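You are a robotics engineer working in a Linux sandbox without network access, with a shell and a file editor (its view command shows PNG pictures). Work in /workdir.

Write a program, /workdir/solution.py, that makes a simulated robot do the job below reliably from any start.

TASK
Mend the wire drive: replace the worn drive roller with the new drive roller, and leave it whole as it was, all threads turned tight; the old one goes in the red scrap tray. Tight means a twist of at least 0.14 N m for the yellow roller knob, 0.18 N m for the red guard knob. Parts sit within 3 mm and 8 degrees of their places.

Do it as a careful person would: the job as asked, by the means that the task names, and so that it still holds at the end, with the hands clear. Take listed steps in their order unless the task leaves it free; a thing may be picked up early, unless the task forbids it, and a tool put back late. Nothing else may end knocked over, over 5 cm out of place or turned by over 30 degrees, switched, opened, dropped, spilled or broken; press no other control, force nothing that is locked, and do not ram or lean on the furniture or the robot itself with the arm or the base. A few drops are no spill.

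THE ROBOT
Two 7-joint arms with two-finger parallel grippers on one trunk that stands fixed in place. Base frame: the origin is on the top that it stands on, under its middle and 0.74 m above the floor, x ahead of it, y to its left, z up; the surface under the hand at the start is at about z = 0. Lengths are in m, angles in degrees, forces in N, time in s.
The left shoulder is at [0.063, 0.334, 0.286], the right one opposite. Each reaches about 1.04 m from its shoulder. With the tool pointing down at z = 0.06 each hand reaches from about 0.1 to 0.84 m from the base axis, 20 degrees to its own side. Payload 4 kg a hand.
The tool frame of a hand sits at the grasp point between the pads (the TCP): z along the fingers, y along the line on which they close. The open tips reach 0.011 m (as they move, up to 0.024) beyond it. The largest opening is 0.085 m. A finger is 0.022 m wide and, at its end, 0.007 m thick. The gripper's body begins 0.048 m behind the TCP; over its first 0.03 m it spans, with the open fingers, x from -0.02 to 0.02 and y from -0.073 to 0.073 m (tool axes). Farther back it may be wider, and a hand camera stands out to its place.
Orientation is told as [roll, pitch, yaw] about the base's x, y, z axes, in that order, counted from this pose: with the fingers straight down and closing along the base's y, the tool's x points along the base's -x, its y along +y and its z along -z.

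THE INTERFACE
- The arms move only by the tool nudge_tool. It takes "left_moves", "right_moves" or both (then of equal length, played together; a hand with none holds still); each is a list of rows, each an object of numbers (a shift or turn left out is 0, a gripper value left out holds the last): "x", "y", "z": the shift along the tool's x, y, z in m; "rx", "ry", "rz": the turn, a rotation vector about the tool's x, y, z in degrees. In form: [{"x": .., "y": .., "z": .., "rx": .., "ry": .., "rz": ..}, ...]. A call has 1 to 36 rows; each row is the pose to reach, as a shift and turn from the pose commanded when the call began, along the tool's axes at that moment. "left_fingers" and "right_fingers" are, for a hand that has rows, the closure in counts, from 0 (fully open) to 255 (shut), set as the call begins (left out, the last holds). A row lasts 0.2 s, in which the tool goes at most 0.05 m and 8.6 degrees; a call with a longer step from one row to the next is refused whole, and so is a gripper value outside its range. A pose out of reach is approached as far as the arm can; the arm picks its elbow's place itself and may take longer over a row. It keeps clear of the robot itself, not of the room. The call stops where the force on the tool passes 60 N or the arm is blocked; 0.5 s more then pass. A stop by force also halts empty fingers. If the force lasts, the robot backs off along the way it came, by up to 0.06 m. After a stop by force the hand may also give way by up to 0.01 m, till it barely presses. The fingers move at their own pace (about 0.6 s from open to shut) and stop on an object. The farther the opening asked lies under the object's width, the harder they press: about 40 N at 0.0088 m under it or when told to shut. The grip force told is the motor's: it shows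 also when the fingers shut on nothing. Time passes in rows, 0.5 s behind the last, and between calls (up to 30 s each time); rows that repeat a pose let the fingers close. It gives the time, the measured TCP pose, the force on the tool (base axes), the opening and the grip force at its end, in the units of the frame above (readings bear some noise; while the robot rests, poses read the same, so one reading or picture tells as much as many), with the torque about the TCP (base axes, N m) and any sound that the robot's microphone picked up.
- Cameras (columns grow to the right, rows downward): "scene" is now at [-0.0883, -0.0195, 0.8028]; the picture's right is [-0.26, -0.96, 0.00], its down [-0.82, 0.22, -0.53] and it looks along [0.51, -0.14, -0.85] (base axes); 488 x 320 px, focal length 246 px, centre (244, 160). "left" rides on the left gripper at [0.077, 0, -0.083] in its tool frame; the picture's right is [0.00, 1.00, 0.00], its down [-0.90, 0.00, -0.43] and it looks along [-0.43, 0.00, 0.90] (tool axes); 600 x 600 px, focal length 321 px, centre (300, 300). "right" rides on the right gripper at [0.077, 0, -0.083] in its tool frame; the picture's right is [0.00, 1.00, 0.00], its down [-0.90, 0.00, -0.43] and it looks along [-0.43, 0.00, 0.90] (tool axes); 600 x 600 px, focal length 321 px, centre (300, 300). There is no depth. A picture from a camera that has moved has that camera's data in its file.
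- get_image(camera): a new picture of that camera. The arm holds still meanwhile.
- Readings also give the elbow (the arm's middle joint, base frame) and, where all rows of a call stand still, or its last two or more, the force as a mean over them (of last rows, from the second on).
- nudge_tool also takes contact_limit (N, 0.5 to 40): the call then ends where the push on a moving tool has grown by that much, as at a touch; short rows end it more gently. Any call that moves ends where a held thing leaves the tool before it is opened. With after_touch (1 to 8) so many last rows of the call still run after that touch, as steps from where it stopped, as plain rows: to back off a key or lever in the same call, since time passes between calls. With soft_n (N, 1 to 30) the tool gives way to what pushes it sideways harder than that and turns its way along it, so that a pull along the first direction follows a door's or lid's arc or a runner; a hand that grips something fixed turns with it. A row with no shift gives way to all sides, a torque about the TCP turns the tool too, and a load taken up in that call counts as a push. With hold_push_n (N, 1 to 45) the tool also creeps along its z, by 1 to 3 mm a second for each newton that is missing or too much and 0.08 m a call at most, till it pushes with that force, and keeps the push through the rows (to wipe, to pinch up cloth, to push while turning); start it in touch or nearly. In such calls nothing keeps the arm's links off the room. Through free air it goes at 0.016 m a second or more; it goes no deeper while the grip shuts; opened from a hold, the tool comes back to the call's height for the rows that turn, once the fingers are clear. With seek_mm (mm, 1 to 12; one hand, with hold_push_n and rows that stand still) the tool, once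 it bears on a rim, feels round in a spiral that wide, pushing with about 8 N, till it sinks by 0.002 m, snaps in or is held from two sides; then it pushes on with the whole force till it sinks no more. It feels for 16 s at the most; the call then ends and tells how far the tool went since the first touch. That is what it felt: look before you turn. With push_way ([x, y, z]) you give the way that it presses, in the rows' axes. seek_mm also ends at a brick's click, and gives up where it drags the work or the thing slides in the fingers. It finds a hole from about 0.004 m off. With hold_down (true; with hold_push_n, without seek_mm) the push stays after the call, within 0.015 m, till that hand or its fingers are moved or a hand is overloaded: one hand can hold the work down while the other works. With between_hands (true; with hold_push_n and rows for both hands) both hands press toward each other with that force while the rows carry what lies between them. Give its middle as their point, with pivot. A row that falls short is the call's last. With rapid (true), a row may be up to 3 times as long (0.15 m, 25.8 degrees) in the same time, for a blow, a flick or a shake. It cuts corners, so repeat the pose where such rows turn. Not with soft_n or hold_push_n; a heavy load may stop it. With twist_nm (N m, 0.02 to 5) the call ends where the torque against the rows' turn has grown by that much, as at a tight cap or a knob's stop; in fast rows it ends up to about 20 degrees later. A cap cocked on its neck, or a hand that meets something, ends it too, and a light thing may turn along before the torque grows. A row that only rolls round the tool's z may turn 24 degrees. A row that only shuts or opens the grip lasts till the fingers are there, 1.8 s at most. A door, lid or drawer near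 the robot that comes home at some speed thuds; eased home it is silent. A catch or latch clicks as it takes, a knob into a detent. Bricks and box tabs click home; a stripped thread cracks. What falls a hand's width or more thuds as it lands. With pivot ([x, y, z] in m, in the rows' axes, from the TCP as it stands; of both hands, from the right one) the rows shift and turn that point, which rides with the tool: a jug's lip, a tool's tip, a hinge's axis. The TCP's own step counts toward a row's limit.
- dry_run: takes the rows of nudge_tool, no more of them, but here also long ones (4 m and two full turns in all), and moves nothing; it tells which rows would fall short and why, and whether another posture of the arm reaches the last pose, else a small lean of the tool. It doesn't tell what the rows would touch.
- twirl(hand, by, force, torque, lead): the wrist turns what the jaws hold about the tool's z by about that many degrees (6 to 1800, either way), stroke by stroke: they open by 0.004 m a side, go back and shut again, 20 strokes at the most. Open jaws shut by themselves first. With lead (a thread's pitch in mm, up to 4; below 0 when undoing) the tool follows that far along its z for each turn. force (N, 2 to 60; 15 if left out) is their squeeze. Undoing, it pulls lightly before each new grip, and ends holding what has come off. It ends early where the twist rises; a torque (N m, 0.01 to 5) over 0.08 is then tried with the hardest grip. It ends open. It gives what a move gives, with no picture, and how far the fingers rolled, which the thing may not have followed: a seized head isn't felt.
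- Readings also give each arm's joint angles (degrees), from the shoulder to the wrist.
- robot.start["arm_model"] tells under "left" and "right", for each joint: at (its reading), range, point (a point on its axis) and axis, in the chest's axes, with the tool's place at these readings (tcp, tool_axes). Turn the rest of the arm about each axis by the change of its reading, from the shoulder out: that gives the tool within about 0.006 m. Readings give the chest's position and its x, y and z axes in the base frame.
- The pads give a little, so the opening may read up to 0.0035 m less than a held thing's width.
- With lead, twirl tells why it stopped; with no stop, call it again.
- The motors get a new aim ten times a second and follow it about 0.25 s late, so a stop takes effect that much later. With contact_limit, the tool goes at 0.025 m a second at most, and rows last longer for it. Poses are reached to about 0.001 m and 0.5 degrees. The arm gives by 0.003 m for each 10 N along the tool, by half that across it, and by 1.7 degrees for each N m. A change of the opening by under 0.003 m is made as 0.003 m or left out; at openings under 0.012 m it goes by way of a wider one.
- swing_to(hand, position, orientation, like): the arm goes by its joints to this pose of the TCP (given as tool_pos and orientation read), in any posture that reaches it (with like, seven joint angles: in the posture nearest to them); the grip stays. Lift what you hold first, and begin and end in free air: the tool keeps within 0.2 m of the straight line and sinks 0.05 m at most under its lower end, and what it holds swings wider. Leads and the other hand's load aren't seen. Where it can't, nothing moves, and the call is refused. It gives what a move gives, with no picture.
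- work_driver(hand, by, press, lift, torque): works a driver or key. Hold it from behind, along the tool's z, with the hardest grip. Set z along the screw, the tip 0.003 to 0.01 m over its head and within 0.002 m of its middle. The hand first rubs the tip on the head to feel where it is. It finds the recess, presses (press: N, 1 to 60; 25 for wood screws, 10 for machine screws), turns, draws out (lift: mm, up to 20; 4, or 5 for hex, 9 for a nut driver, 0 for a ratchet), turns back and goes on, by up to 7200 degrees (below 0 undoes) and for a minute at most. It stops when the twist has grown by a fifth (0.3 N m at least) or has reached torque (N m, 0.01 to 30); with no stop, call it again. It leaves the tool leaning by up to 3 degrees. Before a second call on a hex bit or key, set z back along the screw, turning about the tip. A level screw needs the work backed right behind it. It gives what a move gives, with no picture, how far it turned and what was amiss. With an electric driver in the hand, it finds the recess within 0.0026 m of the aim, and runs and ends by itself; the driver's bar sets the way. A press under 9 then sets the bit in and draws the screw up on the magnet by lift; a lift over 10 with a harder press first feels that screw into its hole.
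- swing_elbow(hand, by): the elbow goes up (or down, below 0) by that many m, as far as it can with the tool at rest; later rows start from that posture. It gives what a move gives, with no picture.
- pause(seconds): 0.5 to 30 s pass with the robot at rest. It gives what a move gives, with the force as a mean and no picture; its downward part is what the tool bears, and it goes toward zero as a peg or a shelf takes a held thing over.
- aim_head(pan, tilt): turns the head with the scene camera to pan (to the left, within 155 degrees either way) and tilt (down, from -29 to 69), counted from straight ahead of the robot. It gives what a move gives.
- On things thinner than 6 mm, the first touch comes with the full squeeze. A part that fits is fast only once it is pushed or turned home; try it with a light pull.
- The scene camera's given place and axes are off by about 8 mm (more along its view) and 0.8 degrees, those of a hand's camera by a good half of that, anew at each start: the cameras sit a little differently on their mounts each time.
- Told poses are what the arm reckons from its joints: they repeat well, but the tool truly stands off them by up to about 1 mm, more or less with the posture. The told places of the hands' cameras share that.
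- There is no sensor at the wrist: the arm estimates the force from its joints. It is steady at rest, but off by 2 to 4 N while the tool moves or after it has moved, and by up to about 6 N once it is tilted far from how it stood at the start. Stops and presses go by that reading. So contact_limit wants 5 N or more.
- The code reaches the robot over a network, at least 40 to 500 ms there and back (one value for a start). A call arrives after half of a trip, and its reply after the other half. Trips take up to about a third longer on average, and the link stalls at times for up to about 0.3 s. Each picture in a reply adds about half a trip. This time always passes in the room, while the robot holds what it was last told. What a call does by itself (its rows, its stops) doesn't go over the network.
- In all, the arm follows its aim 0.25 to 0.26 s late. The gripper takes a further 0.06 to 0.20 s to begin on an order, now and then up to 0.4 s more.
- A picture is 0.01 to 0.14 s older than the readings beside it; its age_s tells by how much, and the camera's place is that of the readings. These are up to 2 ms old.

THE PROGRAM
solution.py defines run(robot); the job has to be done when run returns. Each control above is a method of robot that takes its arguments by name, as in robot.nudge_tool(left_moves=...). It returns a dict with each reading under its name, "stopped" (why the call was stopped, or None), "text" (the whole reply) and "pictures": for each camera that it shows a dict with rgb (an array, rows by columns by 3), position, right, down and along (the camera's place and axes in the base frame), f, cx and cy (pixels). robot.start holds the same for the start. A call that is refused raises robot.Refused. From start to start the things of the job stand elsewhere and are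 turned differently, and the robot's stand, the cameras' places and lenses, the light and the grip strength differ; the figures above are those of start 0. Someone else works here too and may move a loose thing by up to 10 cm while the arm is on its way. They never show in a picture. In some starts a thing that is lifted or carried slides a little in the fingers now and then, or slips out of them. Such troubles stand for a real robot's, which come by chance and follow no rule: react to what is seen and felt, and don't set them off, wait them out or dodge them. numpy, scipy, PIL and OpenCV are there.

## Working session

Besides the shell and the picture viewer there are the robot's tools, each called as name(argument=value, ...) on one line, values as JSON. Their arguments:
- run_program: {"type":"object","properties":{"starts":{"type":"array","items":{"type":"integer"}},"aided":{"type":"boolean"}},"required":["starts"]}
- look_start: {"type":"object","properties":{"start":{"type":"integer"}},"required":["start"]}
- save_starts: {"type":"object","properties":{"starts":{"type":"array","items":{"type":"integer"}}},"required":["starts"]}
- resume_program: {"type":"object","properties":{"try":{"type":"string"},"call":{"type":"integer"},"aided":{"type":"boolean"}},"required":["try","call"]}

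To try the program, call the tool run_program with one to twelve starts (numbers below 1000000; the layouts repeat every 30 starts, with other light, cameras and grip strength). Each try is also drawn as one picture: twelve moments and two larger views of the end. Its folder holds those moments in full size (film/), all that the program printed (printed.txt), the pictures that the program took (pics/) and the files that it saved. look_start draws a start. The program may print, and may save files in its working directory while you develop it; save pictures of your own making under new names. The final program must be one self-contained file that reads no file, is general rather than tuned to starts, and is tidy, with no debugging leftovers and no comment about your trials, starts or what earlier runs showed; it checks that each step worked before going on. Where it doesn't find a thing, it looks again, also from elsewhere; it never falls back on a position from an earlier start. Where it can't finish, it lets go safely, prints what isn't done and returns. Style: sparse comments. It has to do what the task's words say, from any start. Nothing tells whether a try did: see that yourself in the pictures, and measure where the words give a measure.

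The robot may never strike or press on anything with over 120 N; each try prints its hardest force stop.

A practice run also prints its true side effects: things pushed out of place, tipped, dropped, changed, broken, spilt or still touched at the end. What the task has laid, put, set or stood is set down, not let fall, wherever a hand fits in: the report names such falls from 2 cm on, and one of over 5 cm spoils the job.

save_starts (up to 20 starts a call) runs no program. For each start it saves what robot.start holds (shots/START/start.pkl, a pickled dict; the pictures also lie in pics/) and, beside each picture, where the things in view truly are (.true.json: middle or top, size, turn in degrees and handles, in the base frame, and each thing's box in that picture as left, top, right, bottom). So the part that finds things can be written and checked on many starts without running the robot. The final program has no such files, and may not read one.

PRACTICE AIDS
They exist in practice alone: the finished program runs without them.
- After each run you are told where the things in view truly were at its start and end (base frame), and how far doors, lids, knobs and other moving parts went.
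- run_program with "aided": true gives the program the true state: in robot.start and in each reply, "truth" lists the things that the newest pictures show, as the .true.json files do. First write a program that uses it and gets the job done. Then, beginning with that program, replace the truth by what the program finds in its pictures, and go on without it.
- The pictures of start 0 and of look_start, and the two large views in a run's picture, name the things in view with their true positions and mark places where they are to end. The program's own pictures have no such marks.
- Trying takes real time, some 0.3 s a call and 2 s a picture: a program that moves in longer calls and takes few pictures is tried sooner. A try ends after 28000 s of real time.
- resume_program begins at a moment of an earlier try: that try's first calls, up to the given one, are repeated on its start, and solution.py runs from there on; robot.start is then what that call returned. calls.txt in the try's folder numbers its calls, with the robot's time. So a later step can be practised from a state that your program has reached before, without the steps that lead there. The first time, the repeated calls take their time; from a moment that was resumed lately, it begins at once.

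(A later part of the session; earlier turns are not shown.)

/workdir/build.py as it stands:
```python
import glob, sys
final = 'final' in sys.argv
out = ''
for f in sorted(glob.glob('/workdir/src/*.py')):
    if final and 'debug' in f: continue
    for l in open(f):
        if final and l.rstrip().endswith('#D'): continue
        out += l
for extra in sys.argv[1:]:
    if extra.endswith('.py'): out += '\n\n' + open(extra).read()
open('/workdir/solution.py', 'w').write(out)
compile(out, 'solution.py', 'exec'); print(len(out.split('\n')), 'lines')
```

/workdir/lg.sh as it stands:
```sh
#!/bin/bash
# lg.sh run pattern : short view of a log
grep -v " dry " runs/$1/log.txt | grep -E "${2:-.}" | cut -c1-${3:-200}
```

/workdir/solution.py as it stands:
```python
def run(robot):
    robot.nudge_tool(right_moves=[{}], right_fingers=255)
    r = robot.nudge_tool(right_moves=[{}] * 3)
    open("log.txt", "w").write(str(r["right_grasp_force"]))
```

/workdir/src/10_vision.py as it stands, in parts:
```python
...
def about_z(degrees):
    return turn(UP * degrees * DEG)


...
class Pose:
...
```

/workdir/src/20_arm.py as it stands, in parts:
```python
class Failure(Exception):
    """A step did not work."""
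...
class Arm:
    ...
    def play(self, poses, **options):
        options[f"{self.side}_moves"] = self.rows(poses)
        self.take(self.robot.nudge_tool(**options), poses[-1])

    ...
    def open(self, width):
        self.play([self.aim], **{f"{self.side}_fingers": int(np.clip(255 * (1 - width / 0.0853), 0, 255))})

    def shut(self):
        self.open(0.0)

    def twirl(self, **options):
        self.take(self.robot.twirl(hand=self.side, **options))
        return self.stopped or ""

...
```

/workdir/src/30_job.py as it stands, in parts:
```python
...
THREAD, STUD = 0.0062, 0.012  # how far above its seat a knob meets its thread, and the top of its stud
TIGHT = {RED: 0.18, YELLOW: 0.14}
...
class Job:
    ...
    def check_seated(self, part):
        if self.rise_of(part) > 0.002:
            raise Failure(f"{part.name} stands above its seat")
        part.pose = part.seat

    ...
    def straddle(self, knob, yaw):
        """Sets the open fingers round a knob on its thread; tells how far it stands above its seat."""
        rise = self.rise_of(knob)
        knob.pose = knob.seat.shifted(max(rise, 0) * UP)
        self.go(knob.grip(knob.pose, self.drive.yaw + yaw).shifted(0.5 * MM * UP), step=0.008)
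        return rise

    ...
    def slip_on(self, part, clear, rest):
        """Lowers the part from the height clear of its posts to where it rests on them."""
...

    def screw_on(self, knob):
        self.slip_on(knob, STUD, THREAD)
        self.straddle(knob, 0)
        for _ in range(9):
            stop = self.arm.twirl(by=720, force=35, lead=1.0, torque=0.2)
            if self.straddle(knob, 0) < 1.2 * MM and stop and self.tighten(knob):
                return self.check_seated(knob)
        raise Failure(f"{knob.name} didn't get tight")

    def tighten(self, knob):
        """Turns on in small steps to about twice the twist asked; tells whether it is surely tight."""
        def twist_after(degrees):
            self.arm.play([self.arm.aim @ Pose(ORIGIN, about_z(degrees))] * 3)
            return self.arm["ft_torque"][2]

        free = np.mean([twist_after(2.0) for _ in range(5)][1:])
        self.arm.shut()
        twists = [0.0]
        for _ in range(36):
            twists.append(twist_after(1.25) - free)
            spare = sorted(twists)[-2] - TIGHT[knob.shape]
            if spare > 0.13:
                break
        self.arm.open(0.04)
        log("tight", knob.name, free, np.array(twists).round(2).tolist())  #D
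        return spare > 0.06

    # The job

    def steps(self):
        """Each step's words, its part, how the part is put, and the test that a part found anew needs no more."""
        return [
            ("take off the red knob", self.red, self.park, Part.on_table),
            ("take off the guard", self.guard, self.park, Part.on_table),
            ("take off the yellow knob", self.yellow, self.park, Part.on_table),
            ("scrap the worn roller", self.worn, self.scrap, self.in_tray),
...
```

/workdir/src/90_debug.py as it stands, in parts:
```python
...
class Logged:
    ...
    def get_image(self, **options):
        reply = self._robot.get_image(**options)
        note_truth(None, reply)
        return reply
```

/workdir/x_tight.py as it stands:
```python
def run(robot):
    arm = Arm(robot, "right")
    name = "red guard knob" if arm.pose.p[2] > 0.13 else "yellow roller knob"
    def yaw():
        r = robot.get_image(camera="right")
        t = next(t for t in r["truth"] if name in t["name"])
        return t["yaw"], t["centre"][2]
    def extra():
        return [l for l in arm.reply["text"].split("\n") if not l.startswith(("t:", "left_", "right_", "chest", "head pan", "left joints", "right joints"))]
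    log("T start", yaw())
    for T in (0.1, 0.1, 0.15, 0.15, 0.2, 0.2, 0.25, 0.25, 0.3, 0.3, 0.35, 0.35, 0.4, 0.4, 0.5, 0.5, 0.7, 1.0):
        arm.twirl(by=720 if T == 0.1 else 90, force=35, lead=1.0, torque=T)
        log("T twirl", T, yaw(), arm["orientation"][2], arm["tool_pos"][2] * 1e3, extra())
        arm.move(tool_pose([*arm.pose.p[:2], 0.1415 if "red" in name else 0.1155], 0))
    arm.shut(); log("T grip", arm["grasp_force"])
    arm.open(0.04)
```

run_program(starts=[0,121,125,129,133,137,141,145,149,4,8,10], aided=true)

```text
start 0: the program ran to its end; ended at 3 s after 2 calls; force stops 0; side effects: none; picture: runs/029_start0/film.png
truly, at the start (base frame, m): new drive roller middle [0.244, -0.007, 0.006], turned 36.0 degrees; clear roller guard middle [0.325, -0.115, 0.108], turned -90.0 degrees; yellow roller knob middle [0.325, -0.115, 0.097], turned -90.0 degrees; red guard knob middle [0.325, -0.06, 0.122], turned -90.0 degrees; worn drive roller middle [0.325, -0.115, 0.082], turned -90.0 degrees; red scrap tray top [0.3, -0.34, 0.004], turned -90.0 degrees; drive leaflet middle [0.517, -0.076, 0.133], turned -96.0 degrees; red scrap tray middle [0.3, -0.34, 0.015], turned -90.0 degrees; mains rocker middle [0.395, 0.205, 0.017], turned -110.0 degrees
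truly, at the end (base frame, m): new drive roller middle [0.244, -0.007, 0.006], turned 36.0 degrees; clear roller guard middle [0.325, -0.115, 0.108], turned -90.0 degrees; yellow roller knob middle [0.325, -0.115, 0.097], turned -90.0 degrees; red guard knob middle [0.325, -0.06, 0.122], turned -90.0 degrees; worn drive roller middle [0.325, -0.115, 0.082], turned -90.0 degrees; red scrap tray top [0.3, -0.34, 0.004], turned -90.0 degrees; drive leaflet middle [0.517, -0.076, 0.133], turned -96.0 degrees; red scrap tray middle [0.3, -0.34, 0.015], turned -90.0 degrees; mains rocker middle [0.395, 0.205, 0.017], turned -110.0 degrees

start 121: the program ran to its end; ended at 3 s after 2 calls; force stops 0; side effects: none; picture: runs/029_start121/film.png
truly, at the start (base frame, m): new drive roller middle [0.358, 0.024, 0.006], turned -10.0 degrees; clear roller guard middle [0.375, -0.165, 0.108], turned -90.0 degrees; yellow roller knob middle [0.375, -0.165, 0.097], turned -90.0 degrees; red guard knob middle [0.375, -0.11, 0.122], turned -90.0 degrees; worn drive roller middle [0.375, -0.165, 0.082], turned -90.0 degrees; red scrap tray top [0.35, -0.39, 0.004], turned -90.0 degrees; drive leaflet middle [0.582, -0.155, 0.133], turned -88.0 degrees; red scrap tray middle [0.35, -0.39, 0.015], turned -90.0 degrees; mains rocker middle [0.445, 0.155, 0.017], turned -110.0 degrees; blue pointer knob middle [0.367, 0.155, 0.011], turned -130.0 degrees; red cable socket middle [0.29, 0.155, 0.017], turned -90.0 degrees; yellow lamp lens middle [0.42, 0.23, 0.019], turned -90.0 degrees; green lamp lens middle [0.375, 0.23, 0.019], turned -90.0 degrees
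truly, at the end (base frame, m): new drive roller middle [0.358, 0.024, 0.006], turned -10.0 degrees; clear roller guard middle [0.375, -0.165, 0.108], turned -90.0 degrees; yellow roller knob middle [0.375, -0.165, 0.097], turned -90.0 degrees; red guard knob middle [0.375, -0.11, 0.122], turned -90.0 degrees; worn drive roller middle [0.375, -0.165, 0.082], turned -90.0 degrees; red scrap tray top [0.35, -0.39, 0.004], turned -90.0 degrees; drive leaflet middle [0.582, -0.155, 0.133], turned -88.0 degrees; red scrap tray middle [0.35, -0.39, 0.015], turned -90.0 degrees; mains rocker middle [0.445, 0.155, 0.017], turned -110.0 degrees; blue pointer knob middle [0.367, 0.155, 0.011], turned -130.0 degrees; red cable socket middle [0.29, 0.155, 0.017], turned -90.0 degrees; yellow lamp lens middle [0.42, 0.23, 0.019], turned -90.0 degrees; green lamp lens middle [0.375, 0.23, 0.019], turned -90.0 degrees

start 125: the program ran to its end; ended at 3 s after 2 calls; force stops 0; side effects: none; picture: runs/029_start125/film.png
truly, at the start (base frame, m): new drive roller middle [0.198, -0.027, 0.006], turned 173.0 degrees; clear roller guard middle [0.275, -0.115, 0.108], turned -90.0 degrees; yellow roller knob middle [0.275, -0.115, 0.097], turned -90.0 degrees; red guard knob middle [0.275, -0.06, 0.122], turned -90.0 degrees; worn drive roller middle [0.275, -0.115, 0.082], turned -90.0 degrees; red scrap tray top [0.25, -0.34, 0.004], turned -90.0 degrees; drive leaflet middle [0.478, -0.216, 0.133], turned -89.0 degrees; red scrap tray middle [0.25, -0.34, 0.015], turned -90.0 degrees; mains rocker middle [0.345, 0.205, 0.017], turned -110.0 degrees
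truly, at the end (base frame, m): new drive roller middle [0.198, -0.027, 0.006], turned 173.0 degrees; clear roller guard middle [0.275, -0.115, 0.108], turned -90.0 degrees; yellow roller knob middle [0.275, -0.115, 0.097], turned -90.0 degrees; red guard knob middle [0.275, -0.06, 0.122], turned -90.0 degrees; worn drive roller middle [0.275, -0.115, 0.082], turned -90.0 degrees; red scrap tray top [0.25, -0.34, 0.004], turned -90.0 degrees; drive leaflet middle [0.478, -0.216, 0.133], turned -89.0 degrees; red scrap tray middle [0.25, -0.34, 0.015], turned -90.0 degrees; mains rocker middle [0.345, 0.205, 0.017], turned -110.0 degrees

start 129: the program ran to its end; ended at 3 s after 2 calls; force stops 0; side effects: none; picture: runs/029_start129/film.png
truly, at the start (base frame, m): new drive roller middle [0.127, 0.103, 0.006], turned -112.0 degrees; clear roller guard middle [0.325, -0.115, 0.108], turned -90.0 degrees; yellow roller knob middle [0.325, -0.115, 0.097], turned -90.0 degrees; red guard knob middle [0.325, -0.06, 0.122], turned -90.0 degrees; worn drive roller middle [0.325, -0.115, 0.082], turned -90.0 degrees; red scrap tray top [0.3, -0.34, 0.004], turned -90.0 degrees; drive leaflet middle [0.509, -0.077, 0.133], turned -90.0 degrees; red scrap tray middle [0.3, -0.34, 0.015], turned -90.0 degrees; mains rocker middle [0.395, 0.205, 0.017], turned -110.0 degrees; blue pointer knob middle [0.317, 0.205, 0.011], turned -130.0 degrees; yellow lamp lens middle [0.37, 0.28, 0.019], turned -90.0 degrees; red cable socket middle [0.24, 0.205, 0.017], turned -90.0 degrees; green lamp lens middle [0.325, 0.28, 0.019], turned -90.0 degrees
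truly, at the end (base frame, m): new drive roller middle [0.127, 0.103, 0.006], turned -112.0 degrees; clear roller guard middle [0.325, -0.115, 0.108], turned -90.0 degrees; yellow roller knob middle [0.325, -0.115, 0.097], turned -90.0 degrees; red guard knob middle [0.325, -0.06, 0.122], turned -90.0 degrees; worn drive roller middle [0.325, -0.115, 0.082], turned -90.0 degrees; red scrap tray top [0.3, -0.34, 0.004], turned -90.0 degrees; drive leaflet middle [0.509, -0.077, 0.133], turned -90.0 degrees; red scrap tray middle [0.3, -0.34, 0.015], turned -90.0 degrees; mains rocker middle [0.395, 0.205, 0.017], turned -110.0 degrees; blue pointer knob middle [0.317, 0.205, 0.011], turned -130.0 degrees; yellow lamp lens middle [0.37, 0.28, 0.019], turned -90.0 degrees; red cable socket middle [0.24, 0.205, 0.017], turned -90.0 degrees; green lamp lens middle [0.325, 0.28, 0.019], turned -90.0 degrees

start 133: the program ran to its end; ended at 3 s after 2 calls; force stops 0; side effects: none; picture: runs/029_start133/film.png
truly, at the start (base frame, m): new drive roller middle [0.35, 0.052, 0.006], turned 179.0 degrees; clear roller guard middle [0.325, -0.115, 0.108], turned -90.0 degrees; yellow roller knob middle [0.325, -0.115, 0.097], turned -90.0 degrees; red guard knob middle [0.325, -0.06, 0.122], turned -90.0 degrees; red scrap tray top [0.3, -0.34, 0.004], turned -90.0 degrees; drive leaflet middle [0.56, -0.144, 0.133], turned -90.0 degrees; red scrap tray middle [0.3, -0.34, 0.015], turned -90.0 degrees; mains rocker middle [0.395, 0.205, 0.017], turned -110.0 degrees; blue pointer knob middle [0.317, 0.205, 0.011], turned -130.0 degrees
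truly, at the end (base frame, m): new drive roller middle [0.35, 0.052, 0.006], turned 179.0 degrees; clear roller guard middle [0.325, -0.115, 0.108], turned -90.0 degrees; yellow roller knob middle [0.325, -0.115, 0.097], turned -90.0 degrees; red guard knob middle [0.325, -0.06, 0.122], turned -90.0 degrees; red scrap tray top [0.3, -0.34, 0.004], turned -90.0 degrees; drive leaflet middle [0.56, -0.144, 0.133], turned -90.0 degrees; red scrap tray middle [0.3, -0.34, 0.015], turned -90.0 degrees; mains rocker middle [0.395, 0.205, 0.017], turned -110.0 degrees; blue pointer knob middle [0.317, 0.205, 0.011], turned -130.0 degrees

start 137: the program ran to its end; ended at 3 s after 2 calls; force stops 0; side effects: none; picture: runs/029_start137/film.png
truly, at the start (base frame, m): new drive roller middle [0.135, -0.036, 0.006], turned 127.0 degrees; clear roller guard middle [0.275, -0.165, 0.108], turned -90.0 degrees; yellow roller knob middle [0.275, -0.165, 0.097], turned -90.0 degrees; red guard knob middle [0.275, -0.11, 0.122], turned -90.0 degrees; worn drive roller middle [0.275, -0.165, 0.082], turned -90.0 degrees; red scrap tray top [0.25, -0.39, 0.004], turned -90.0 degrees; drive leaflet middle [0.456, -0.235, 0.133], turned -89.0 degrees; red scrap tray middle [0.25, -0.39, 0.015], turned -90.0 degrees; mains rocker middle [0.345, 0.155, 0.017], turned -110.0 degrees
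truly, at the end (base frame, m): new drive roller middle [0.135, -0.036, 0.006], turned 127.0 degrees; clear roller guard middle [0.275, -0.165, 0.108], turned -90.0 degrees; yellow roller knob middle [0.275, -0.165, 0.097], turned -90.0 degrees; red guard knob middle [0.275, -0.11, 0.122], turned -90.0 degrees; worn drive roller middle [0.275, -0.165, 0.082], turned -90.0 degrees; red scrap tray top [0.25, -0.39, 0.004], turned -90.0 degrees; drive leaflet middle [0.456, -0.235, 0.133], turned -89.0 degrees; red scrap tray middle [0.25, -0.39, 0.015], turned -90.0 degrees; mains rocker middle [0.345, 0.155, 0.017], turned -110.0 degrees

start 141: the program ran to its end; ended at 3 s after 2 calls; force stops 0; side effects: none; picture: runs/029_start141/film.png
truly, at the start (base frame, m): new drive roller middle [0.239, 0.102, 0.006], turned -137.0 degrees; clear roller guard middle [0.325, -0.115, 0.108], turned -90.0 degrees; yellow roller knob middle [0.325, -0.115, 0.097], turned -90.0 degrees; red guard knob middle [0.325, -0.06, 0.122], turned -90.0 degrees; worn drive roller middle [0.325, -0.115, 0.082], turned -90.0 degrees; red scrap tray top [0.3, -0.34, 0.004], turned -90.0 degrees; drive leaflet middle [0.519, -0.143, 0.133], turned -81.0 degrees; mains rocker middle [0.395, 0.205, 0.017], turned -110.0 degrees; red scrap tray middle [0.3, -0.34, 0.015], turned -90.0 degrees; blue pointer knob middle [0.317, 0.205, 0.011], turned -130.0 degrees
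truly, at the end (base frame, m): new drive roller middle [0.239, 0.102, 0.006], turned -137.0 degrees; clear roller guard middle [0.325, -0.115, 0.108], turned -90.0 degrees; yellow roller knob middle [0.325, -0.115, 0.097], turned -90.0 degrees; red guard knob middle [0.325, -0.06, 0.122], turned -90.0 degrees; worn drive roller middle [0.325, -0.115, 0.082], turned -90.0 degrees; red scrap tray top [0.3, -0.34, 0.004], turned -90.0 degrees; drive leaflet middle [0.519, -0.143, 0.133], turned -81.0 degrees; mains rocker middle [0.395, 0.205, 0.017], turned -110.0 degrees; red scrap tray middle [0.3, -0.34, 0.015], turned -90.0 degrees; blue pointer knob middle [0.317, 0.205, 0.011], turned -130.0 degrees

start 145: the program ran to its end; ended at 3 s after 2 calls; force stops 0; side effects: none; picture: runs/029_start145/film.png
truly, at the start (base frame, m): new drive roller middle [0.244, -0.059, 0.006], turned -4.0 degrees; clear roller guard middle [0.325, -0.115, 0.108], turned -90.0 degrees; yellow roller knob middle [0.325, -0.115, 0.097], turned -90.0 degrees; red guard knob middle [0.325, -0.06, 0.122], turned -90.0 degrees; worn drive roller middle [0.325, -0.115, 0.082], turned -90.0 degrees; red scrap tray top [0.3, -0.34, 0.004], turned -90.0 degrees; drive leaflet middle [0.544, -0.188, 0.133], turned -86.0 degrees; mains rocker middle [0.395, 0.205, 0.017], turned -110.0 degrees; red scrap tray middle [0.3, -0.34, 0.015], turned -90.0 degrees; blue pointer knob middle [0.317, 0.205, 0.011], turned -130.0 degrees
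truly, at the end (base frame, m): new drive roller middle [0.244, -0.059, 0.006], turned -4.0 degrees; clear roller guard middle [0.325, -0.115, 0.108], turned -90.0 degrees; yellow roller knob middle [0.325, -0.115, 0.097], turned -90.0 degrees; red guard knob middle [0.325, -0.06, 0.122], turned -90.0 degrees; worn drive roller middle [0.325, -0.115, 0.082], turned -90.0 degrees; red scrap tray top [0.3, -0.34, 0.004], turned -90.0 degrees; drive leaflet middle [0.544, -0.188, 0.133], turned -86.0 degrees; mains rocker middle [0.395, 0.205, 0.017], turned -110.0 degrees; red scrap tray middle [0.3, -0.34, 0.015], turned -90.0 degrees; blue pointer knob middle [0.317, 0.205, 0.011], turned -130.0 degrees

start 149: the program ran to its end; ended at 3 s after 2 calls; force stops 0; side effects: none; picture: runs/029_start149/film.png
truly, at the start (base frame, m): new drive roller middle [0.254, -0.092, 0.006], turned 121.0 degrees; clear roller guard middle [0.375, -0.115, 0.108], turned -90.0 degrees; yellow roller knob middle [0.375, -0.115, 0.097], turned -90.0 degrees; red guard knob middle [0.375, -0.06, 0.122], turned -90.0 degrees; worn drive roller middle [0.375, -0.115, 0.082], turned -90.0 degrees; red scrap tray top [0.35, -0.34, 0.004], turned -90.0 degrees; red scrap tray middle [0.35, -0.34, 0.015], turned -90.0 degrees; drive leaflet middle [0.579, -0.096, 0.133], turned -83.0 degrees; mains rocker middle [0.445, 0.205, 0.017], turned -110.0 degrees
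truly, at the end (base frame, m): new drive roller middle [0.254, -0.092, 0.006], turned 121.0 degrees; clear roller guard middle [0.375, -0.115, 0.108], turned -90.0 degrees; yellow roller knob middle [0.375, -0.115, 0.097], turned -90.0 degrees; red guard knob middle [0.375, -0.06, 0.122], turned -90.0 degrees; worn drive roller middle [0.375, -0.115, 0.082], turned -90.0 degrees; red scrap tray top [0.35, -0.34, 0.004], turned -90.0 degrees; red scrap tray middle [0.35, -0.34, 0.015], turned -90.0 degrees; drive leaflet middle [0.579, -0.096, 0.133], turned -83.0 degrees; mains rocker middle [0.445, 0.205, 0.017], turned -110.0 degrees

start 4: the program ran to its end; ended at 3 s after 2 calls; force stops 0; side effects: none; picture: runs/029_start4/film.png
truly, at the start (base frame, m): new drive roller middle [0.228, -0.032, 0.006], turned 135.0 degrees; clear roller guard middle [0.375, -0.115, 0.108], turned -90.0 degrees; yellow roller knob middle [0.375, -0.115, 0.097], turned -90.0 degrees; red guard knob middle [0.375, -0.06, 0.122], turned -90.0 degrees; worn drive roller middle [0.375, -0.115, 0.082], turned -90.0 degrees; red scrap tray top [0.35, -0.34, 0.004], turned -90.0 degrees; drive leaflet middle [0.567, -0.091, 0.133], turned -78.0 degrees; red scrap tray middle [0.35, -0.34, 0.015], turned -90.0 degrees; mains rocker middle [0.445, 0.205, 0.017], turned -110.0 degrees; blue pointer knob middle [0.367, 0.205, 0.011], turned -130.0 degrees; yellow lamp lens middle [0.42, 0.28, 0.019], turned -90.0 degrees; green lamp lens middle [0.375, 0.28, 0.019], turned -90.0 degrees; red cable socket middle [0.29, 0.205, 0.017], turned -90.0 degrees
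truly, at the end (base frame, m): new drive roller middle [0.228, -0.032, 0.006], turned 135.0 degrees; clear roller guard middle [0.375, -0.115, 0.108], turned -90.0 degrees; yellow roller knob middle [0.375, -0.115, 0.097], turned -90.0 degrees; red guard knob middle [0.375, -0.06, 0.122], turned -90.0 degrees; worn drive roller middle [0.375, -0.115, 0.082], turned -90.0 degrees; red scrap tray top [0.35, -0.34, 0.004], turned -90.0 degrees; drive leaflet middle [0.567, -0.091, 0.133], turned -78.0 degrees; red scrap tray middle [0.35, -0.34, 0.015], turned -90.0 degrees; mains rocker middle [0.445, 0.205, 0.017], turned -110.0 degrees; blue pointer knob middle [0.367, 0.205, 0.011], turned -130.0 degrees; yellow lamp lens middle [0.42, 0.28, 0.019], turned -90.0 degrees; green lamp lens middle [0.375, 0.28, 0.019], turned -90.0 degrees; red cable socket middle [0.29, 0.205, 0.017], turned -90.0 degrees

start 8: the program ran to its end; ended at 3 s after 2 calls; force stops 0; side effects: none; picture: runs/029_start8/film.png
truly, at the start (base frame, m): new drive roller middle [0.39, -0.049, 0.006], turned -178.0 degrees; clear roller guard middle [0.375, -0.165, 0.108], turned -90.0 degrees; yellow roller knob middle [0.375, -0.165, 0.097], turned -90.0 degrees; red guard knob middle [0.375, -0.11, 0.122], turned -90.0 degrees; worn drive roller middle [0.375, -0.165, 0.082], turned -90.0 degrees; red scrap tray top [0.35, -0.39, 0.004], turned -90.0 degrees; drive leaflet middle [0.628, -0.234, 0.133], turned -90.0 degrees; red scrap tray middle [0.35, -0.39, 0.015], turned -90.0 degrees; mains rocker middle [0.445, 0.155, 0.017], turned -110.0 degrees; blue pointer knob middle [0.367, 0.155, 0.011], turned -130.0 degrees; yellow lamp lens middle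 [0.42, 0.23, 0.019], turned -90.0 degrees; green lamp lens middle [0.375, 0.23, 0.019], turned -90.0 degrees; red cable socket middle [0.29, 0.155, 0.017], turned -90.0 degrees
truly, at the end (base frame, m): new drive roller middle [0.39, -0.049, 0.006], turned -178.0 degrees; clear roller guard middle [0.375, -0.165, 0.108], turned -90.0 degrees; yellow roller knob middle [0.375, -0.165, 0.097], turned -90.0 degrees; red guard knob middle [0.375, -0.11, 0.122], turned -90.0 degrees; worn drive roller middle [0.375, -0.165, 0.082], turned -90.0 degrees; red scrap tray top [0.35, -0.39, 0.004], turned -90.0 degrees; drive leaflet middle [0.628, -0.234, 0.133], turned -90.0 degrees; red scrap tray middle [0.35, -0.39, 0.015], turned -90.0 degrees; mains rocker middle [0.445, 0.155, 0.017], turned -110.0 degrees; blue pointer knob middle [0.367, 0.155, 0.011], turned -130.0 degrees; yellow lamp lens middle [0.42, 0.23, 0.019], turned -90.0 degrees; green lamp lens middle [0.375, 0.23, 0.019], turned -90.0 degrees; red cable socket middle [0.29, 0.155, 0.017], turned -90.0 degrees

start 10: the program ran to its end; ended at 3 s after 2 calls; force stops 0; side effects: none; picture: runs/029_start10/film.png
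truly, at the start (base frame, m): new drive roller middle [0.192, -0.15, 0.006], turned 137.0 degrees; clear roller guard middle [0.375, -0.165, 0.108], turned -90.0 degrees; yellow roller knob middle [0.375, -0.165, 0.097], turned -90.0 degrees; red guard knob middle [0.375, -0.11, 0.122], turned -90.0 degrees; worn drive roller middle [0.375, -0.165, 0.082], turned -90.0 degrees; red scrap tray top [0.35, -0.39, 0.004], turned -90.0 degrees; drive leaflet middle [0.584, -0.186, 0.133], turned -87.0 degrees; red scrap tray middle [0.35, -0.39, 0.015], turned -90.0 degrees; red cable socket middle [0.29, 0.155, 0.017], turned -90.0 degrees; blue pointer knob middle [0.367, 0.155, 0.011], turned -130.0 degrees; mains rocker middle [0.445, 0.155, 0.017], turned -110.0 degrees
truly, at the end (base frame, m): new drive roller middle [0.192, -0.15, 0.006], turned 137.0 degrees; clear roller guard middle [0.375, -0.165, 0.108], turned -90.0 degrees; yellow roller knob middle [0.375, -0.165, 0.097], turned -90.0 degrees; red guard knob middle [0.375, -0.11, 0.122], turned -90.0 degrees; worn drive roller middle [0.375, -0.165, 0.082], turned -90.0 degrees; red scrap tray top [0.35, -0.39, 0.004], turned -90.0 degrees; drive leaflet middle [0.584, -0.186, 0.133], turned -87.0 degrees; red scrap tray middle [0.35, -0.39, 0.015], turned -90.0 degrees; red cable socket middle [0.29, 0.155, 0.017], turned -90.0 degrees; blue pointer knob middle [0.367, 0.155, 0.011], turned -130.0 degrees; mains rocker middle [0.445, 0.155, 0.017], turned -110.0 degrees
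```

```bash
cd /workdir; for r in runs/029_*; do echo -n "$r $(cat $r/log.txt); "; done
```

```text
runs/029_start0 32.1; runs/029_start10 31.3; runs/029_start121 32.6; runs/029_start125 25.6; runs/029_start129 31.2; runs/029_start133 27.1; runs/029_start137 33.6; runs/029_start141 31.3; runs/029_start145 27.7; runs/029_start149 26.7; runs/029_start4 30.2; runs/029_start8 29.4; 
```

```bash
cd /workdir; python build.py x_tight.py; grep twirl runs/026_start137/calls.txt | tr '\n' ';'
```

```text
1257 lines
31 135.9 s twirl;35 202.3 s twirl;39 269.1 s twirl;43 288.2 s twirl;80 426.1 s twirl;84 493.2 s twirl;88 559.0 s twirl;173 746.0 s twirl;177 803.1 s twirl;181 867.1 s twirl;272 1072.3 s twirl;276 1129.4 s twirl;280 1193.3 s twirl;
```

resume_program(try="026_start137", call=180, aided=true)

```text
start 137: the program ran to its end; ended at 1112 s after 58 calls; force stops 0; side effects: none; picture: runs/030_start137/film.png
truly, at the start (base frame, m): new drive roller middle [0.135, -0.036, 0.006], turned 127.0 degrees; clear roller guard middle [0.275, -0.165, 0.108], turned -90.0 degrees; yellow roller knob middle [0.275, -0.165, 0.097], turned -90.0 degrees; red guard knob middle [0.275, -0.11, 0.122], turned -90.0 degrees; worn drive roller middle [0.275, -0.165, 0.082], turned -90.0 degrees; red scrap tray top [0.25, -0.39, 0.004], turned -90.0 degrees; drive leaflet middle [0.456, -0.235, 0.133], turned -89.0 degrees; red scrap tray middle [0.25, -0.39, 0.015], turned -90.0 degrees; mains rocker middle [0.345, 0.155, 0.017], turned -110.0 degrees
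truly, at the end (base frame, m): new drive roller middle [0.275, -0.165, 0.082], turned -179.0 degrees; clear roller guard middle [0.239, 0.072, 0.006], turned 0.0 degrees; yellow roller knob middle [0.275, -0.165, 0.097], turned -60.0 degrees; red guard knob middle [0.251, -0.014, 0.009], turned 0.0 degrees; worn drive roller middle [0.261, -0.387, 0.01], turned -91.0 degrees; red scrap tray top [0.251, -0.39, 0.004], turned -90.0 degrees; drive leaflet middle [0.456, -0.235, 0.133], turned -89.0 degrees; red scrap tray middle [0.251, -0.39, 0.015], turned -90.0 degrees; blue pointer knob middle [0.267, 0.155, 0.011], turned -130.0 degrees; mains rocker middle [0.345, 0.155, 0.017], turned -110.0 degrees; red cable socket middle [0.19, 0.155, 0.017], turned -90.0 degrees; panel leaflet middle [0.529, 0.415, 0.133], turned -90.0 degrees; green lamp lens middle [0.275, 0.23, 0.019], turned -90.0 degrees; yellow lamp lens middle [0.32, 0.23, 0.019], turned -90.0 degrees
```

resume_program(try="026_start137", call=279, aided=true)

```text
start 137: the program ran to its end; ended at 1098 s after 57 calls; force stops 1, the hardest at 75 N; side effects: none; picture: runs/031_start137/film.png
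truly, at the start (base frame, m): new drive roller middle [0.135, -0.036, 0.006], turned 127.0 degrees; clear roller guard middle [0.275, -0.165, 0.108], turned -90.0 degrees; yellow roller knob middle [0.275, -0.165, 0.097], turned -90.0 degrees; red guard knob middle [0.275, -0.11, 0.122], turned -90.0 degrees; worn drive roller middle [0.275, -0.165, 0.082], turned -90.0 degrees; red scrap tray top [0.25, -0.39, 0.004], turned -90.0 degrees; drive leaflet middle [0.456, -0.235, 0.133], turned -89.0 degrees; red scrap tray middle [0.25, -0.39, 0.015], turned -90.0 degrees; mains rocker middle [0.345, 0.155, 0.017], turned -110.0 degrees
truly, at the end (base frame, m): new drive roller middle [0.275, -0.165, 0.082], turned -179.0 degrees; clear roller guard middle [0.265, -0.166, 0.115], turned -79.0 degrees; yellow roller knob middle [0.275, -0.165, 0.097], turned -58.0 degrees; red guard knob middle [0.251, -0.014, 0.009], turned 0.0 degrees; worn drive roller middle [0.261, -0.387, 0.01], turned -91.0 degrees; red scrap tray top [0.251, -0.39, 0.004], turned -90.0 degrees; red scrap tray middle [0.251, -0.39, 0.015], turned -90.0 degrees; drive leaflet middle [0.456, -0.235, 0.133], turned -89.0 degrees; panel leaflet middle [0.529, 0.415, 0.133], turned -90.0 degrees; red cable socket middle [0.19, 0.155, 0.017], turned -90.0 degrees; blue pointer knob middle [0.267, 0.155, 0.011], turned -130.0 degrees; mains rocker middle [0.345, 0.155, 0.017], turned -110.0 degrees; yellow lamp lens middle [0.32, 0.23, 0.019], turned -90.0 degrees
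```

```bash
cd /workdir; for r in runs/030_* runs/031_*; do echo $r; grep " T " $r/log.txt | cut -c9-260 | sed 's/stopped: the twist at the wrist rose to the torque asked for/ROSE/; s/fingers rolled//'; done
```

```text
runs/030_start137
T start (-60.000 0.099)
T twirl 0.100 (-43.000 0.097) -161.500 115.300 (: 682.0 strokes: 6 ROSE)
T twirl 0.100 (-55.000 0.097) -11.100 115.300 (: 11.0 strokes: 2 ROSE)
T twirl 0.150 (-56.000 0.097) 0.100 115.400 (: 0.0 strokes: 2 ROSE)
T twirl 0.150 (-55.000 0.097) -0.600 115.400 (: 0.0 strokes: 2 ROSE)
T twirl 0.200 (-57.000 0.097) -2.300 115.300 (: 1.0 strokes: 2 ROSE)
T twirl 0.200 (-57.000 0.097) -2.700 115.100 (: 1.0 strokes: 2 ROSE)
T twirl 0.250 (-58.000 0.097) -8.400 115.100 (: 1.0 strokes: 2 ROSE)
T twirl 0.250 (-57.000 0.097) -6.100 115.200 (: 2.0 strokes: 2 ROSE)
T twirl 0.300 (-59.000 0.097) -12.600 115.200 (: 2.0 strokes: 2 ROSE)
T twirl 0.300 (-59.000 0.097) -12.900 115.100 (: 2.0 strokes: 2 ROSE)
T twirl 0.350 (-59.000 0.097) -15.400 115.100 (: 1.0 strokes: 2 ROSE)
T twirl 0.350 (-58.000 0.097) -14.700 115.000 (: 1.0 strokes: 2 ROSE)
T twirl 0.400 (-59.000 0.097) -15.900 115.800 (: 2.0 strokes: 2 ROSE)
T twirl 0.400 (-59.000 0.097) -16.000 115.700 (: 1.0 strokes: 2 ROSE)
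T twirl 0.500 (-60.000 0.097) -17.900 115.600 (: 1.0 strokes: 2 ROSE)
T twirl 0.500 (-56.000 0.097) -18.000 115.800 (: 17.0 strokes: 2 ROSE)
T twirl 0.700 (-60.000 0.097) -89.700 115.200 (: 90.0 strokes: 2)
T twirl 1.000 (-60.000 0.097) -90.200 115.600 (: 90.0 strokes: 2)
T grip 41.600
runs/031_start137
T start (0.000 0.009)
T twirl 0.100 (0.000 0.009) 38.100 166.700 (stops so far: 1, the hardest at 75 N : 0.0 strokes: 0 stopped: the jaws are shut, and hold nothing)
T twirl 0.100 (0.000 0.009) 16.000 153.200 (stops so far: 1, the hardest at 75 N : 0.0 strokes: 0 stopped: the jaws are shut, and hold nothing)
T twirl 0.150 (0.000 0.009) 10.600 150.200 (stops so far: 1, the hardest at 75 N : 0.0 strokes: 0 stopped: the jaws are shut, and hold nothing)
T twirl 0.150 (0.000 0.009) 8.100 149.100 (stops so far: 1, the hardest at 75 N : 0.0 strokes: 0 stopped: the jaws are shut, and hold nothing)
T twirl 0.200 (0.000 0.009) 3.900 147.000 (stops so far: 1, the hardest at 75 N : 0.0 strokes: 0 stopped: the jaws are shut, and hold nothing)
T twirl 0.200 (0.000 0.009) 2.600 146.000 (stops so far: 1, the hardest at 75 N : 0.0 strokes: 0 stopped: the jaws are shut, and hold nothing)
T twirl 0.250 (0.000 0.009) 1.600 145.200 (stops so far: 1, the hardest at 75 N : 0.0 strokes: 0 stopped: the jaws are shut, and hold nothing)
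T twirl 0.250 (0.000 0.009) 0.600 144.100 (stops so far: 1, the hardest at 75 N : 0.0 strokes: 0 stopped: the jaws are shut, and hold nothing)
T twirl 0.300 (0.000 0.009) 0.100 143.900 (stops so far: 1, the hardest at 75 N : 0.0 strokes: 0 stopped: the jaws are shut, and hold nothing)
T twirl 0.300 (0.000 0.009) 0.100 143.000 (stops so far: 1, the hardest at 75 N : 0.0 strokes: 0 stopped: the jaws are shut, and hold nothing)
T twirl 0.350 (0.000 0.009) 0.100 142.500 (stops so far: 1, the hardest at 75 N : 0.0 strokes: 0 stopped: the jaws are shut, and hold nothing)
T twirl 0.350 (0.000 0.009) 0.100 141.400 (stops so far: 1, the hardest at 75 N : 0.0 strokes: 0 stopped: the jaws are shut, and hold nothing)
T twirl 0.400 (0.000 0.009) 0.100 141.400 (stops so far: 1, the hardest at 75 N : 0.0 strokes: 0 stopped: the jaws are shut, and hold nothing)
T twirl 0.400 (0.000 0.009) -0.400 142.400 (stops so far: 1, the hardest at 75 N : 0.0 strokes: 0 stopped: the jaws are shut, and hold nothing)
T twirl 0.500 (0.000 0.009) 0.100 141.500 (stops so far: 1, the hardest at 75 N : 0.0 strokes: 0 stopped: the jaws are shut, and hold nothing)
T twirl 0.500 (0.000 0.009) 0.100 142.500 (stops so far: 1, the hardest at 75 N : 0.0 strokes: 0 stopped: the jaws are shut, and hold nothing)
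T twirl 0.700 (0.000 0.009) 0.100 141.400 (stops so far: 1, the hardest at 75 N : 0.0 strokes: 0 stopped: the jaws are shut, and hold nothing)
T twirl 1.000 (0.000 0.009) 0.100 141.400 (stops so far: 1, the hardest at 75 N : 0.0 strokes: 0 stopped: the jaws are shut, and hold nothing)
T grip 33.200
```

```bash
cd /workdir; for s in 121 141; do grep twirl runs/026_start$s/calls.txt | tail -3 | tr '\n' ';'; grep -E "sought|slip_on" runs/026_start$s/log.txt; done
```

```text
249 1008.7 s twirl;253 1065.5 s twirl;257 1129.3 s twirl;  653.4 slip_on the new roller -0.101
  686.3 slip_on the yellow knob 0.405
  924.9 slip_on the guard -0.387
  955.6 slip_on the red knob -0.400
246 1044.1 s twirl;250 1101.3 s twirl;254 1165.9 s twirl;  678.1 slip_on the new roller -0.398
  714.2 slip_on the yellow knob -0.198
  955.5 slip_on the guard -0.401
  990.4 slip_on the red knob -0.200
```

resume_program(try="026_start121", call=256, aided=true)

```text
start 121: the program ran to its end; ended at 1383 s after 58 calls; force stops 0; side effects: none; picture: runs/032_start121/film.png
truly, at the start (base frame, m): new drive roller middle [0.358, 0.024, 0.006], turned -10.0 degrees; clear roller guard middle [0.375, -0.165, 0.108], turned -90.0 degrees; yellow roller knob middle [0.375, -0.165, 0.097], turned -90.0 degrees; red guard knob middle [0.375, -0.11, 0.122], turned -90.0 degrees; worn drive roller middle [0.375, -0.165, 0.082], turned -90.0 degrees; red scrap tray top [0.35, -0.39, 0.004], turned -90.0 degrees; drive leaflet middle [0.582, -0.155, 0.133], turned -88.0 degrees; red scrap tray middle [0.35, -0.39, 0.015], turned -90.0 degrees; mains rocker middle [0.445, 0.155, 0.017], turned -110.0 degrees; blue pointer knob middle [0.367, 0.155, 0.011], turned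 -130.0 degrees; red cable socket middle [0.29, 0.155, 0.017], turned -90.0 degrees; yellow lamp lens middle [0.42, 0.23, 0.019], turned -90.0 degrees; green lamp lens middle [0.375, 0.23, 0.019], turned -90.0 degrees
truly, at the end (base frame, m): new drive roller middle [0.375, -0.165, 0.082], turned 90.0 degrees; clear roller guard middle [0.375, -0.166, 0.108], turned -90.0 degrees; yellow roller knob middle [0.375, -0.165, 0.097], turned 88.0 degrees; red guard knob middle [0.375, -0.11, 0.123], turned 27.0 degrees; worn drive roller middle [0.359, -0.391, 0.01], turned -90.0 degrees; red scrap tray top [0.35, -0.39, 0.004], turned -90.0 degrees; drive leaflet middle [0.582, -0.155, 0.133], turned -88.0 degrees; blue pointer knob middle [0.367, 0.155, 0.011], turned -130.0 degrees; mains rocker middle [0.445, 0.155, 0.017], turned -110.0 degrees; red cable socket middle [0.29, 0.155, 0.017], turned -90.0 degrees; red scrap tray middle [0.35, -0.39, 0.015], turned -90.0 degrees; green lamp lens middle [0.375, 0.23, 0.019], turned -90.0 degrees; panel fuse middle [0.33, 0.23, 0.023], turned 180.0 degrees; yellow lamp lens middle [0.42, 0.23, 0.019], turned -90.0 degrees; panel leaflet middle [0.629, 0.415, 0.133], turned -90.0 degrees
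```

```bash
cd /workdir; for r in runs/032_*; do echo $r; grep " T " $r/log.txt | cut -c9-260 | sed 's/stopped: the twist at the wrist rose to the torque asked for/ROSE/; s/fingers rolled//'; done; ./lg.sh 026_start121 "." 260 | awk '$1>1129' | cut -c1-8,14-130 | awk '{print $1,$7,$(NF-10),$0}' | sed -E 's/.*\[.*\] \[.*, (.*)\] F.*Tz ([-0-9.]+) w ([0-9.]+).*/\1:\2:\3/' | cut -c1-22 | tr '\n' ' '
```

```text
runs/032_start121
T start (45.000 0.124)
T twirl 0.100 (58.000 0.123) -166.800 139.800 (: 683.0 strokes: 6 ROSE)
T twirl 0.100 (56.000 0.123) 0.400 141.700 (: 0.0 strokes: 2 ROSE)
T twirl 0.150 (48.000 0.123) -5.000 141.700 (: 0.0 strokes: 2 ROSE)
T twirl 0.150 (45.000 0.123) 0.000 141.700 (: 1.0 strokes: 2 ROSE)
T twirl 0.200 (44.000 0.123) -0.800 141.700 (: 0.0 strokes: 2 ROSE)
T twirl 0.200 (42.000 0.123) -2.000 141.500 (: 1.0 strokes: 2 ROSE)
T twirl 0.250 (42.000 0.123) -2.100 141.400 (: 1.0 strokes: 2 ROSE)
T twirl 0.250 (42.000 0.123) -3.100 141.400 (: 1.0 strokes: 2 ROSE)
T twirl 0.300 (42.000 0.123) -2.800 141.300 (: 1.0 strokes: 2 ROSE)
T twirl 0.300 (40.000 0.123) -4.900 141.300 (: 1.0 strokes: 2 ROSE)
T twirl 0.350 (35.000 0.123) -10.200 141.200 (: 1.0 strokes: 2 ROSE)
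T twirl 0.350 (33.000 0.123) -13.200 141.400 (: 10.0 strokes: 2 ROSE)
T twirl 0.400 (32.000 0.123) -75.300 140.700 (: 60.0 strokes: 4 ROSE)
T twirl 0.400 (31.000 0.123) -15.800 141.700 (: 1.0 strokes: 2 ROSE)
T twirl 0.500 (30.000 0.123) -49.500 140.800 (: 51.0 strokes: 2 ROSE)
T twirl 0.500 (29.000 0.123) -90.000 141.100 (: 90.0 strokes: 2)
T twirl 0.700 (28.000 0.123) -90.100 142.000 (: 90.0 strokes: 2)
T twirl 1.000 (27.000 0.123) -90.000 140.800 (: 90.0 strokes: 2)
T grip 40.400
-173.0:0.0:0.0392 awk: cmd. line:1: (FILENAME=- FNR=2) fatal: attempt to access field -7
```

```bash
cd /workdir; python - <<'E'
p='src/30_job.py'; s=open(p).read()
a=s.index('    def screw_on(self, knob):'); b=s.index('    # The job')
s=s[:a]+'''    def screw_on(self, knob):
        self.slip_on(knob, STUD, THREAD)
        self.straddle(knob, 0)
        for _ in range(9):
            stop = self.arm.twirl(by=720, force=35, lead=1.0, torque=0.25)
            if self.straddle(knob, 0) < 1.2 * MM and stop:
                twist = self.tighten(TIGHT[knob.shape] + 0.18)
                if twist > TIGHT[knob.shape] + 0.07:
                    self.check_seated(knob)
                    return print(f"{knob.name.capitalize()} took a twist of {twist:.2f} N m.")
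        raise Failure(f"{knob.name} didn't get tight")

    def tighten(self, aim):
        """Turns on in small steps till the twist, as a mean of several readings, is at the aim; tells its peak."""
        def twist_after(degrees):
            self.arm.play([self.arm.aim @ Pose(ORIGIN, about_z(degrees))] * 3)
            return self.arm["ft_torque"][2]

        free = np.mean([twist_after(2.0) for _ in range(8)][1:])
        self.arm.shut()
        twists, peak = [0.0] * 5, 0.0
        while peak < aim and len(twists) < 55:
            twists.append(twist_after(1.25) - free)
            peak = max(peak, np.mean(twists[-5:]))
        self.arm.open(0.04)
        log("tight", free, peak, np.round(np.array(twists[5:]) * 100).astype(int).tolist())  #D
        return peak

'''+s[b:]
open(p,'w').write(s)
E
cat > x_tight2.py <<'E'
_screw_on = Job.screw_on
def screw_on(self, knob):
    _screw_on(self, knob)
    name = "red guard knob" if knob is self.red else "yellow roller knob"
    def yaw():
        return next(t for t in self.robot.get_image(camera="right")["truth"] if name in t["name"])["yaw"]
    yaws = [yaw()]
    for _ in range(3):
        self.straddle(knob, 0)
        self.arm.twirl(by=90, force=60, lead=1.0, torque=1.5)
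        yaws.append(yaw())
    self.arm.shut(); log("T", name, self.arm["grasp_force"], yaws); self.arm.open(0.04)
Job.screw_on = screw_on
E
python build.py x_tight2.py
```

```text
1255 lines
```

run_program(starts=[125,149,133,137], aided=true)

```text
start 125: the program ran to its end; ended at 1345 s after 367 calls; force stops 0; side effects: none; picture: runs/033_start125/film.png
truly, at the start (base frame, m): new drive roller middle [0.198, -0.027, 0.006], turned 173.0 degrees; clear roller guard middle [0.275, -0.115, 0.108], turned -90.0 degrees; yellow roller knob middle [0.275, -0.115, 0.097], turned -90.0 degrees; red guard knob middle [0.275, -0.06, 0.122], turned -90.0 degrees; worn drive roller middle [0.275, -0.115, 0.082], turned -90.0 degrees; red scrap tray top [0.25, -0.34, 0.004], turned -90.0 degrees; drive leaflet middle [0.478, -0.216, 0.133], turned -89.0 degrees; red scrap tray middle [0.25, -0.34, 0.015], turned -90.0 degrees; mains rocker middle [0.345, 0.205, 0.017], turned -110.0 degrees
truly, at the end (base frame, m): new drive roller middle [0.275, -0.115, 0.082], turned -180.0 degrees; clear roller guard middle [0.275, -0.115, 0.108], turned -90.0 degrees; yellow roller knob middle [0.275, -0.115, 0.097], turned 75.0 degrees; red guard knob middle [0.275, -0.06, 0.123], turned 60.0 degrees; worn drive roller middle [0.261, -0.339, 0.01], turned -91.0 degrees; red scrap tray top [0.251, -0.34, 0.004], turned -90.0 degrees; drive leaflet middle [0.478, -0.216, 0.133], turned -89.0 degrees; panel leaflet middle [0.529, 0.465, 0.133], turned -90.0 degrees; blue pointer knob middle [0.267, 0.205, 0.011], turned -130.0 degrees; mains rocker middle [0.345, 0.205, 0.017], turned -110.0 degrees; red cable socket middle [0.19, 0.205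, 0.017], turned -90.0 degrees; red scrap tray middle [0.251, -0.34, 0.015], turned -90.0 degrees; yellow lamp lens middle [0.32, 0.28, 0.019], turned -90.0 degrees; green lamp lens middle [0.275, 0.28, 0.019], turned -90.0 degrees
  662.7 FAILURE the new roller slipped out of the fingers
  687.5 located the new roller [194.44 -35.67   0.  ] -7.352 0.000 False
The yellow knob took a twist of 0.33 N m.
The red knob took a twist of 0.38 N m.
Done: the new roller is fitted, both knobs are tight and the worn roller is in the tray.

start 149: the program ran to its end; ended at 1296 s after 328 calls; force stops 0; side effects: none; picture: runs/033_start149/film.png
truly, at the start (base frame, m): new drive roller middle [0.254, -0.092, 0.006], turned 121.0 degrees; clear roller guard middle [0.375, -0.115, 0.108], turned -90.0 degrees; yellow roller knob middle [0.375, -0.115, 0.097], turned -90.0 degrees; red guard knob middle [0.375, -0.06, 0.122], turned -90.0 degrees; worn drive roller middle [0.375, -0.115, 0.082], turned -90.0 degrees; red scrap tray top [0.35, -0.34, 0.004], turned -90.0 degrees; red scrap tray middle [0.35, -0.34, 0.015], turned -90.0 degrees; drive leaflet middle [0.579, -0.096, 0.133], turned -83.0 degrees; mains rocker middle [0.445, 0.205, 0.017], turned -110.0 degrees
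truly, at the end (base frame, m): new drive roller middle [0.375, -0.115, 0.082], turned 90.0 degrees; clear roller guard middle [0.375, -0.115, 0.108], turned -90.0 degrees; yellow roller knob middle [0.375, -0.115, 0.097], turned 61.0 degrees; red guard knob middle [0.375, -0.06, 0.123], turned 58.0 degrees; worn drive roller middle [0.364, -0.339, 0.01], turned -95.0 degrees; red scrap tray top [0.35, -0.34, 0.004], turned -90.0 degrees; drive leaflet middle [0.579, -0.096, 0.133], turned -83.0 degrees; blue pointer knob middle [0.367, 0.205, 0.011], turned -130.0 degrees; mains rocker middle [0.445, 0.205, 0.017], turned -110.0 degrees; red cable socket middle [0.29, 0.205, 0.017], turned -90.0 degrees; red scrap tray middle [0.35, -0.34, 0.015], turned -90.0 degrees; panel leaflet middle [0.629, 0.465, 0.133], turned -90.0 degrees; green lamp lens middle [0.375, 0.28, 0.019], turned -90.0 degrees; panel fuse middle [0.33, 0.28, 0.023], turned 180.0 degrees; yellow lamp lens middle [0.42, 0.28, 0.019], turned -90.0 degrees
The yellow knob took a twist of 0.40 N m.
The red knob took a twist of 0.38 N m.
Done: the new roller is fitted, both knobs are tight and the worn roller is in the tray.

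start 133: the program ran to its end; ended at 1269 s after 339 calls; force stops 0; side effects: none; picture: runs/033_start133/film.png
truly, at the start (base frame, m): new drive roller middle [0.35, 0.052, 0.006], turned 179.0 degrees; clear roller guard middle [0.325, -0.115, 0.108], turned -90.0 degrees; yellow roller knob middle [0.325, -0.115, 0.097], turned -90.0 degrees; red guard knob middle [0.325, -0.06, 0.122], turned -90.0 degrees; red scrap tray top [0.3, -0.34, 0.004], turned -90.0 degrees; drive leaflet middle [0.56, -0.144, 0.133], turned -90.0 degrees; red scrap tray middle [0.3, -0.34, 0.015], turned -90.0 degrees; mains rocker middle [0.395, 0.205, 0.017], turned -110.0 degrees; blue pointer knob middle [0.317, 0.205, 0.011], turned -130.0 degrees
truly, at the end (base frame, m): new drive roller middle [0.325, -0.115, 0.082], turned -91.0 degrees; clear roller guard middle [0.325, -0.115, 0.108], turned -91.0 degrees; yellow roller knob middle [0.325, -0.115, 0.097], turned 15.0 degrees; red guard knob middle [0.325, -0.06, 0.123], turned 59.0 degrees; worn drive roller middle [0.312, -0.341, 0.01], turned -90.0 degrees; red scrap tray top [0.3, -0.34, 0.004], turned -90.0 degrees; drive leaflet middle [0.56, -0.144, 0.133], turned -90.0 degrees; panel leaflet middle [0.579, 0.465, 0.133], turned -90.0 degrees; blue pointer knob middle [0.317, 0.205, 0.011], turned -130.0 degrees; mains rocker middle [0.395, 0.205, 0.017], turned -110.0 degrees; red cable socket middle [0.24, 0.205, 0.017], turned -90.0 degrees; red scrap tray middle [0.3, -0.34, 0.015], turned -90.0 degrees
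The yellow knob took a twist of 0.34 N m.
The red knob took a twist of 0.37 N m.
Done: the new roller is fitted, both knobs are tight and the worn roller is in the tray.

start 137: the program ran to its end; ended at 1272 s after 326 calls; force stops 0; side effects: none; picture: runs/033_start137/film.png
truly, at the start (base frame, m): new drive roller middle [0.135, -0.036, 0.006], turned 127.0 degrees; clear roller guard middle [0.275, -0.165, 0.108], turned -90.0 degrees; yellow roller knob middle [0.275, -0.165, 0.097], turned -90.0 degrees; red guard knob middle [0.275, -0.11, 0.122], turned -90.0 degrees; worn drive roller middle [0.275, -0.165, 0.082], turned -90.0 degrees; red scrap tray top [0.25, -0.39, 0.004], turned -90.0 degrees; drive leaflet middle [0.456, -0.235, 0.133], turned -89.0 degrees; red scrap tray middle [0.25, -0.39, 0.015], turned -90.0 degrees; mains rocker middle [0.345, 0.155, 0.017], turned -110.0 degrees
truly, at the end (base frame, m): new drive roller middle [0.275, -0.165, 0.082], turned -180.0 degrees; clear roller guard middle [0.275, -0.166, 0.108], turned -90.0 degrees; yellow roller knob middle [0.275, -0.165, 0.097], turned -88.0 degrees; red guard knob middle [0.275, -0.11, 0.123], turned 51.0 degrees; worn drive roller middle [0.259, -0.388, 0.01], turned -90.0 degrees; red scrap tray top [0.25, -0.39, 0.004], turned -90.0 degrees; drive leaflet middle [0.456, -0.235, 0.133], turned -89.0 degrees; panel leaflet middle [0.529, 0.415, 0.133], turned -90.0 degrees; blue pointer knob middle [0.267, 0.155, 0.011], turned -130.0 degrees; mains rocker middle [0.345, 0.155, 0.017], turned -110.0 degrees; red cable socket middle [0.19, 0.155, 0.017], turned -90.0 degrees; red scrap tray middle [0.25, -0.39, 0.015], turned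 -90.0 degrees; green lamp lens middle [0.275, 0.23, 0.019], turned -90.0 degrees; yellow lamp lens middle [0.32, 0.23, 0.019], turned -90.0 degrees
The yellow knob took a twist of 0.43 N m.
The red knob took a twist of 0.37 N m.
Done: the new roller is fitted, both knobs are tight and the worn roller is in the tray.
```

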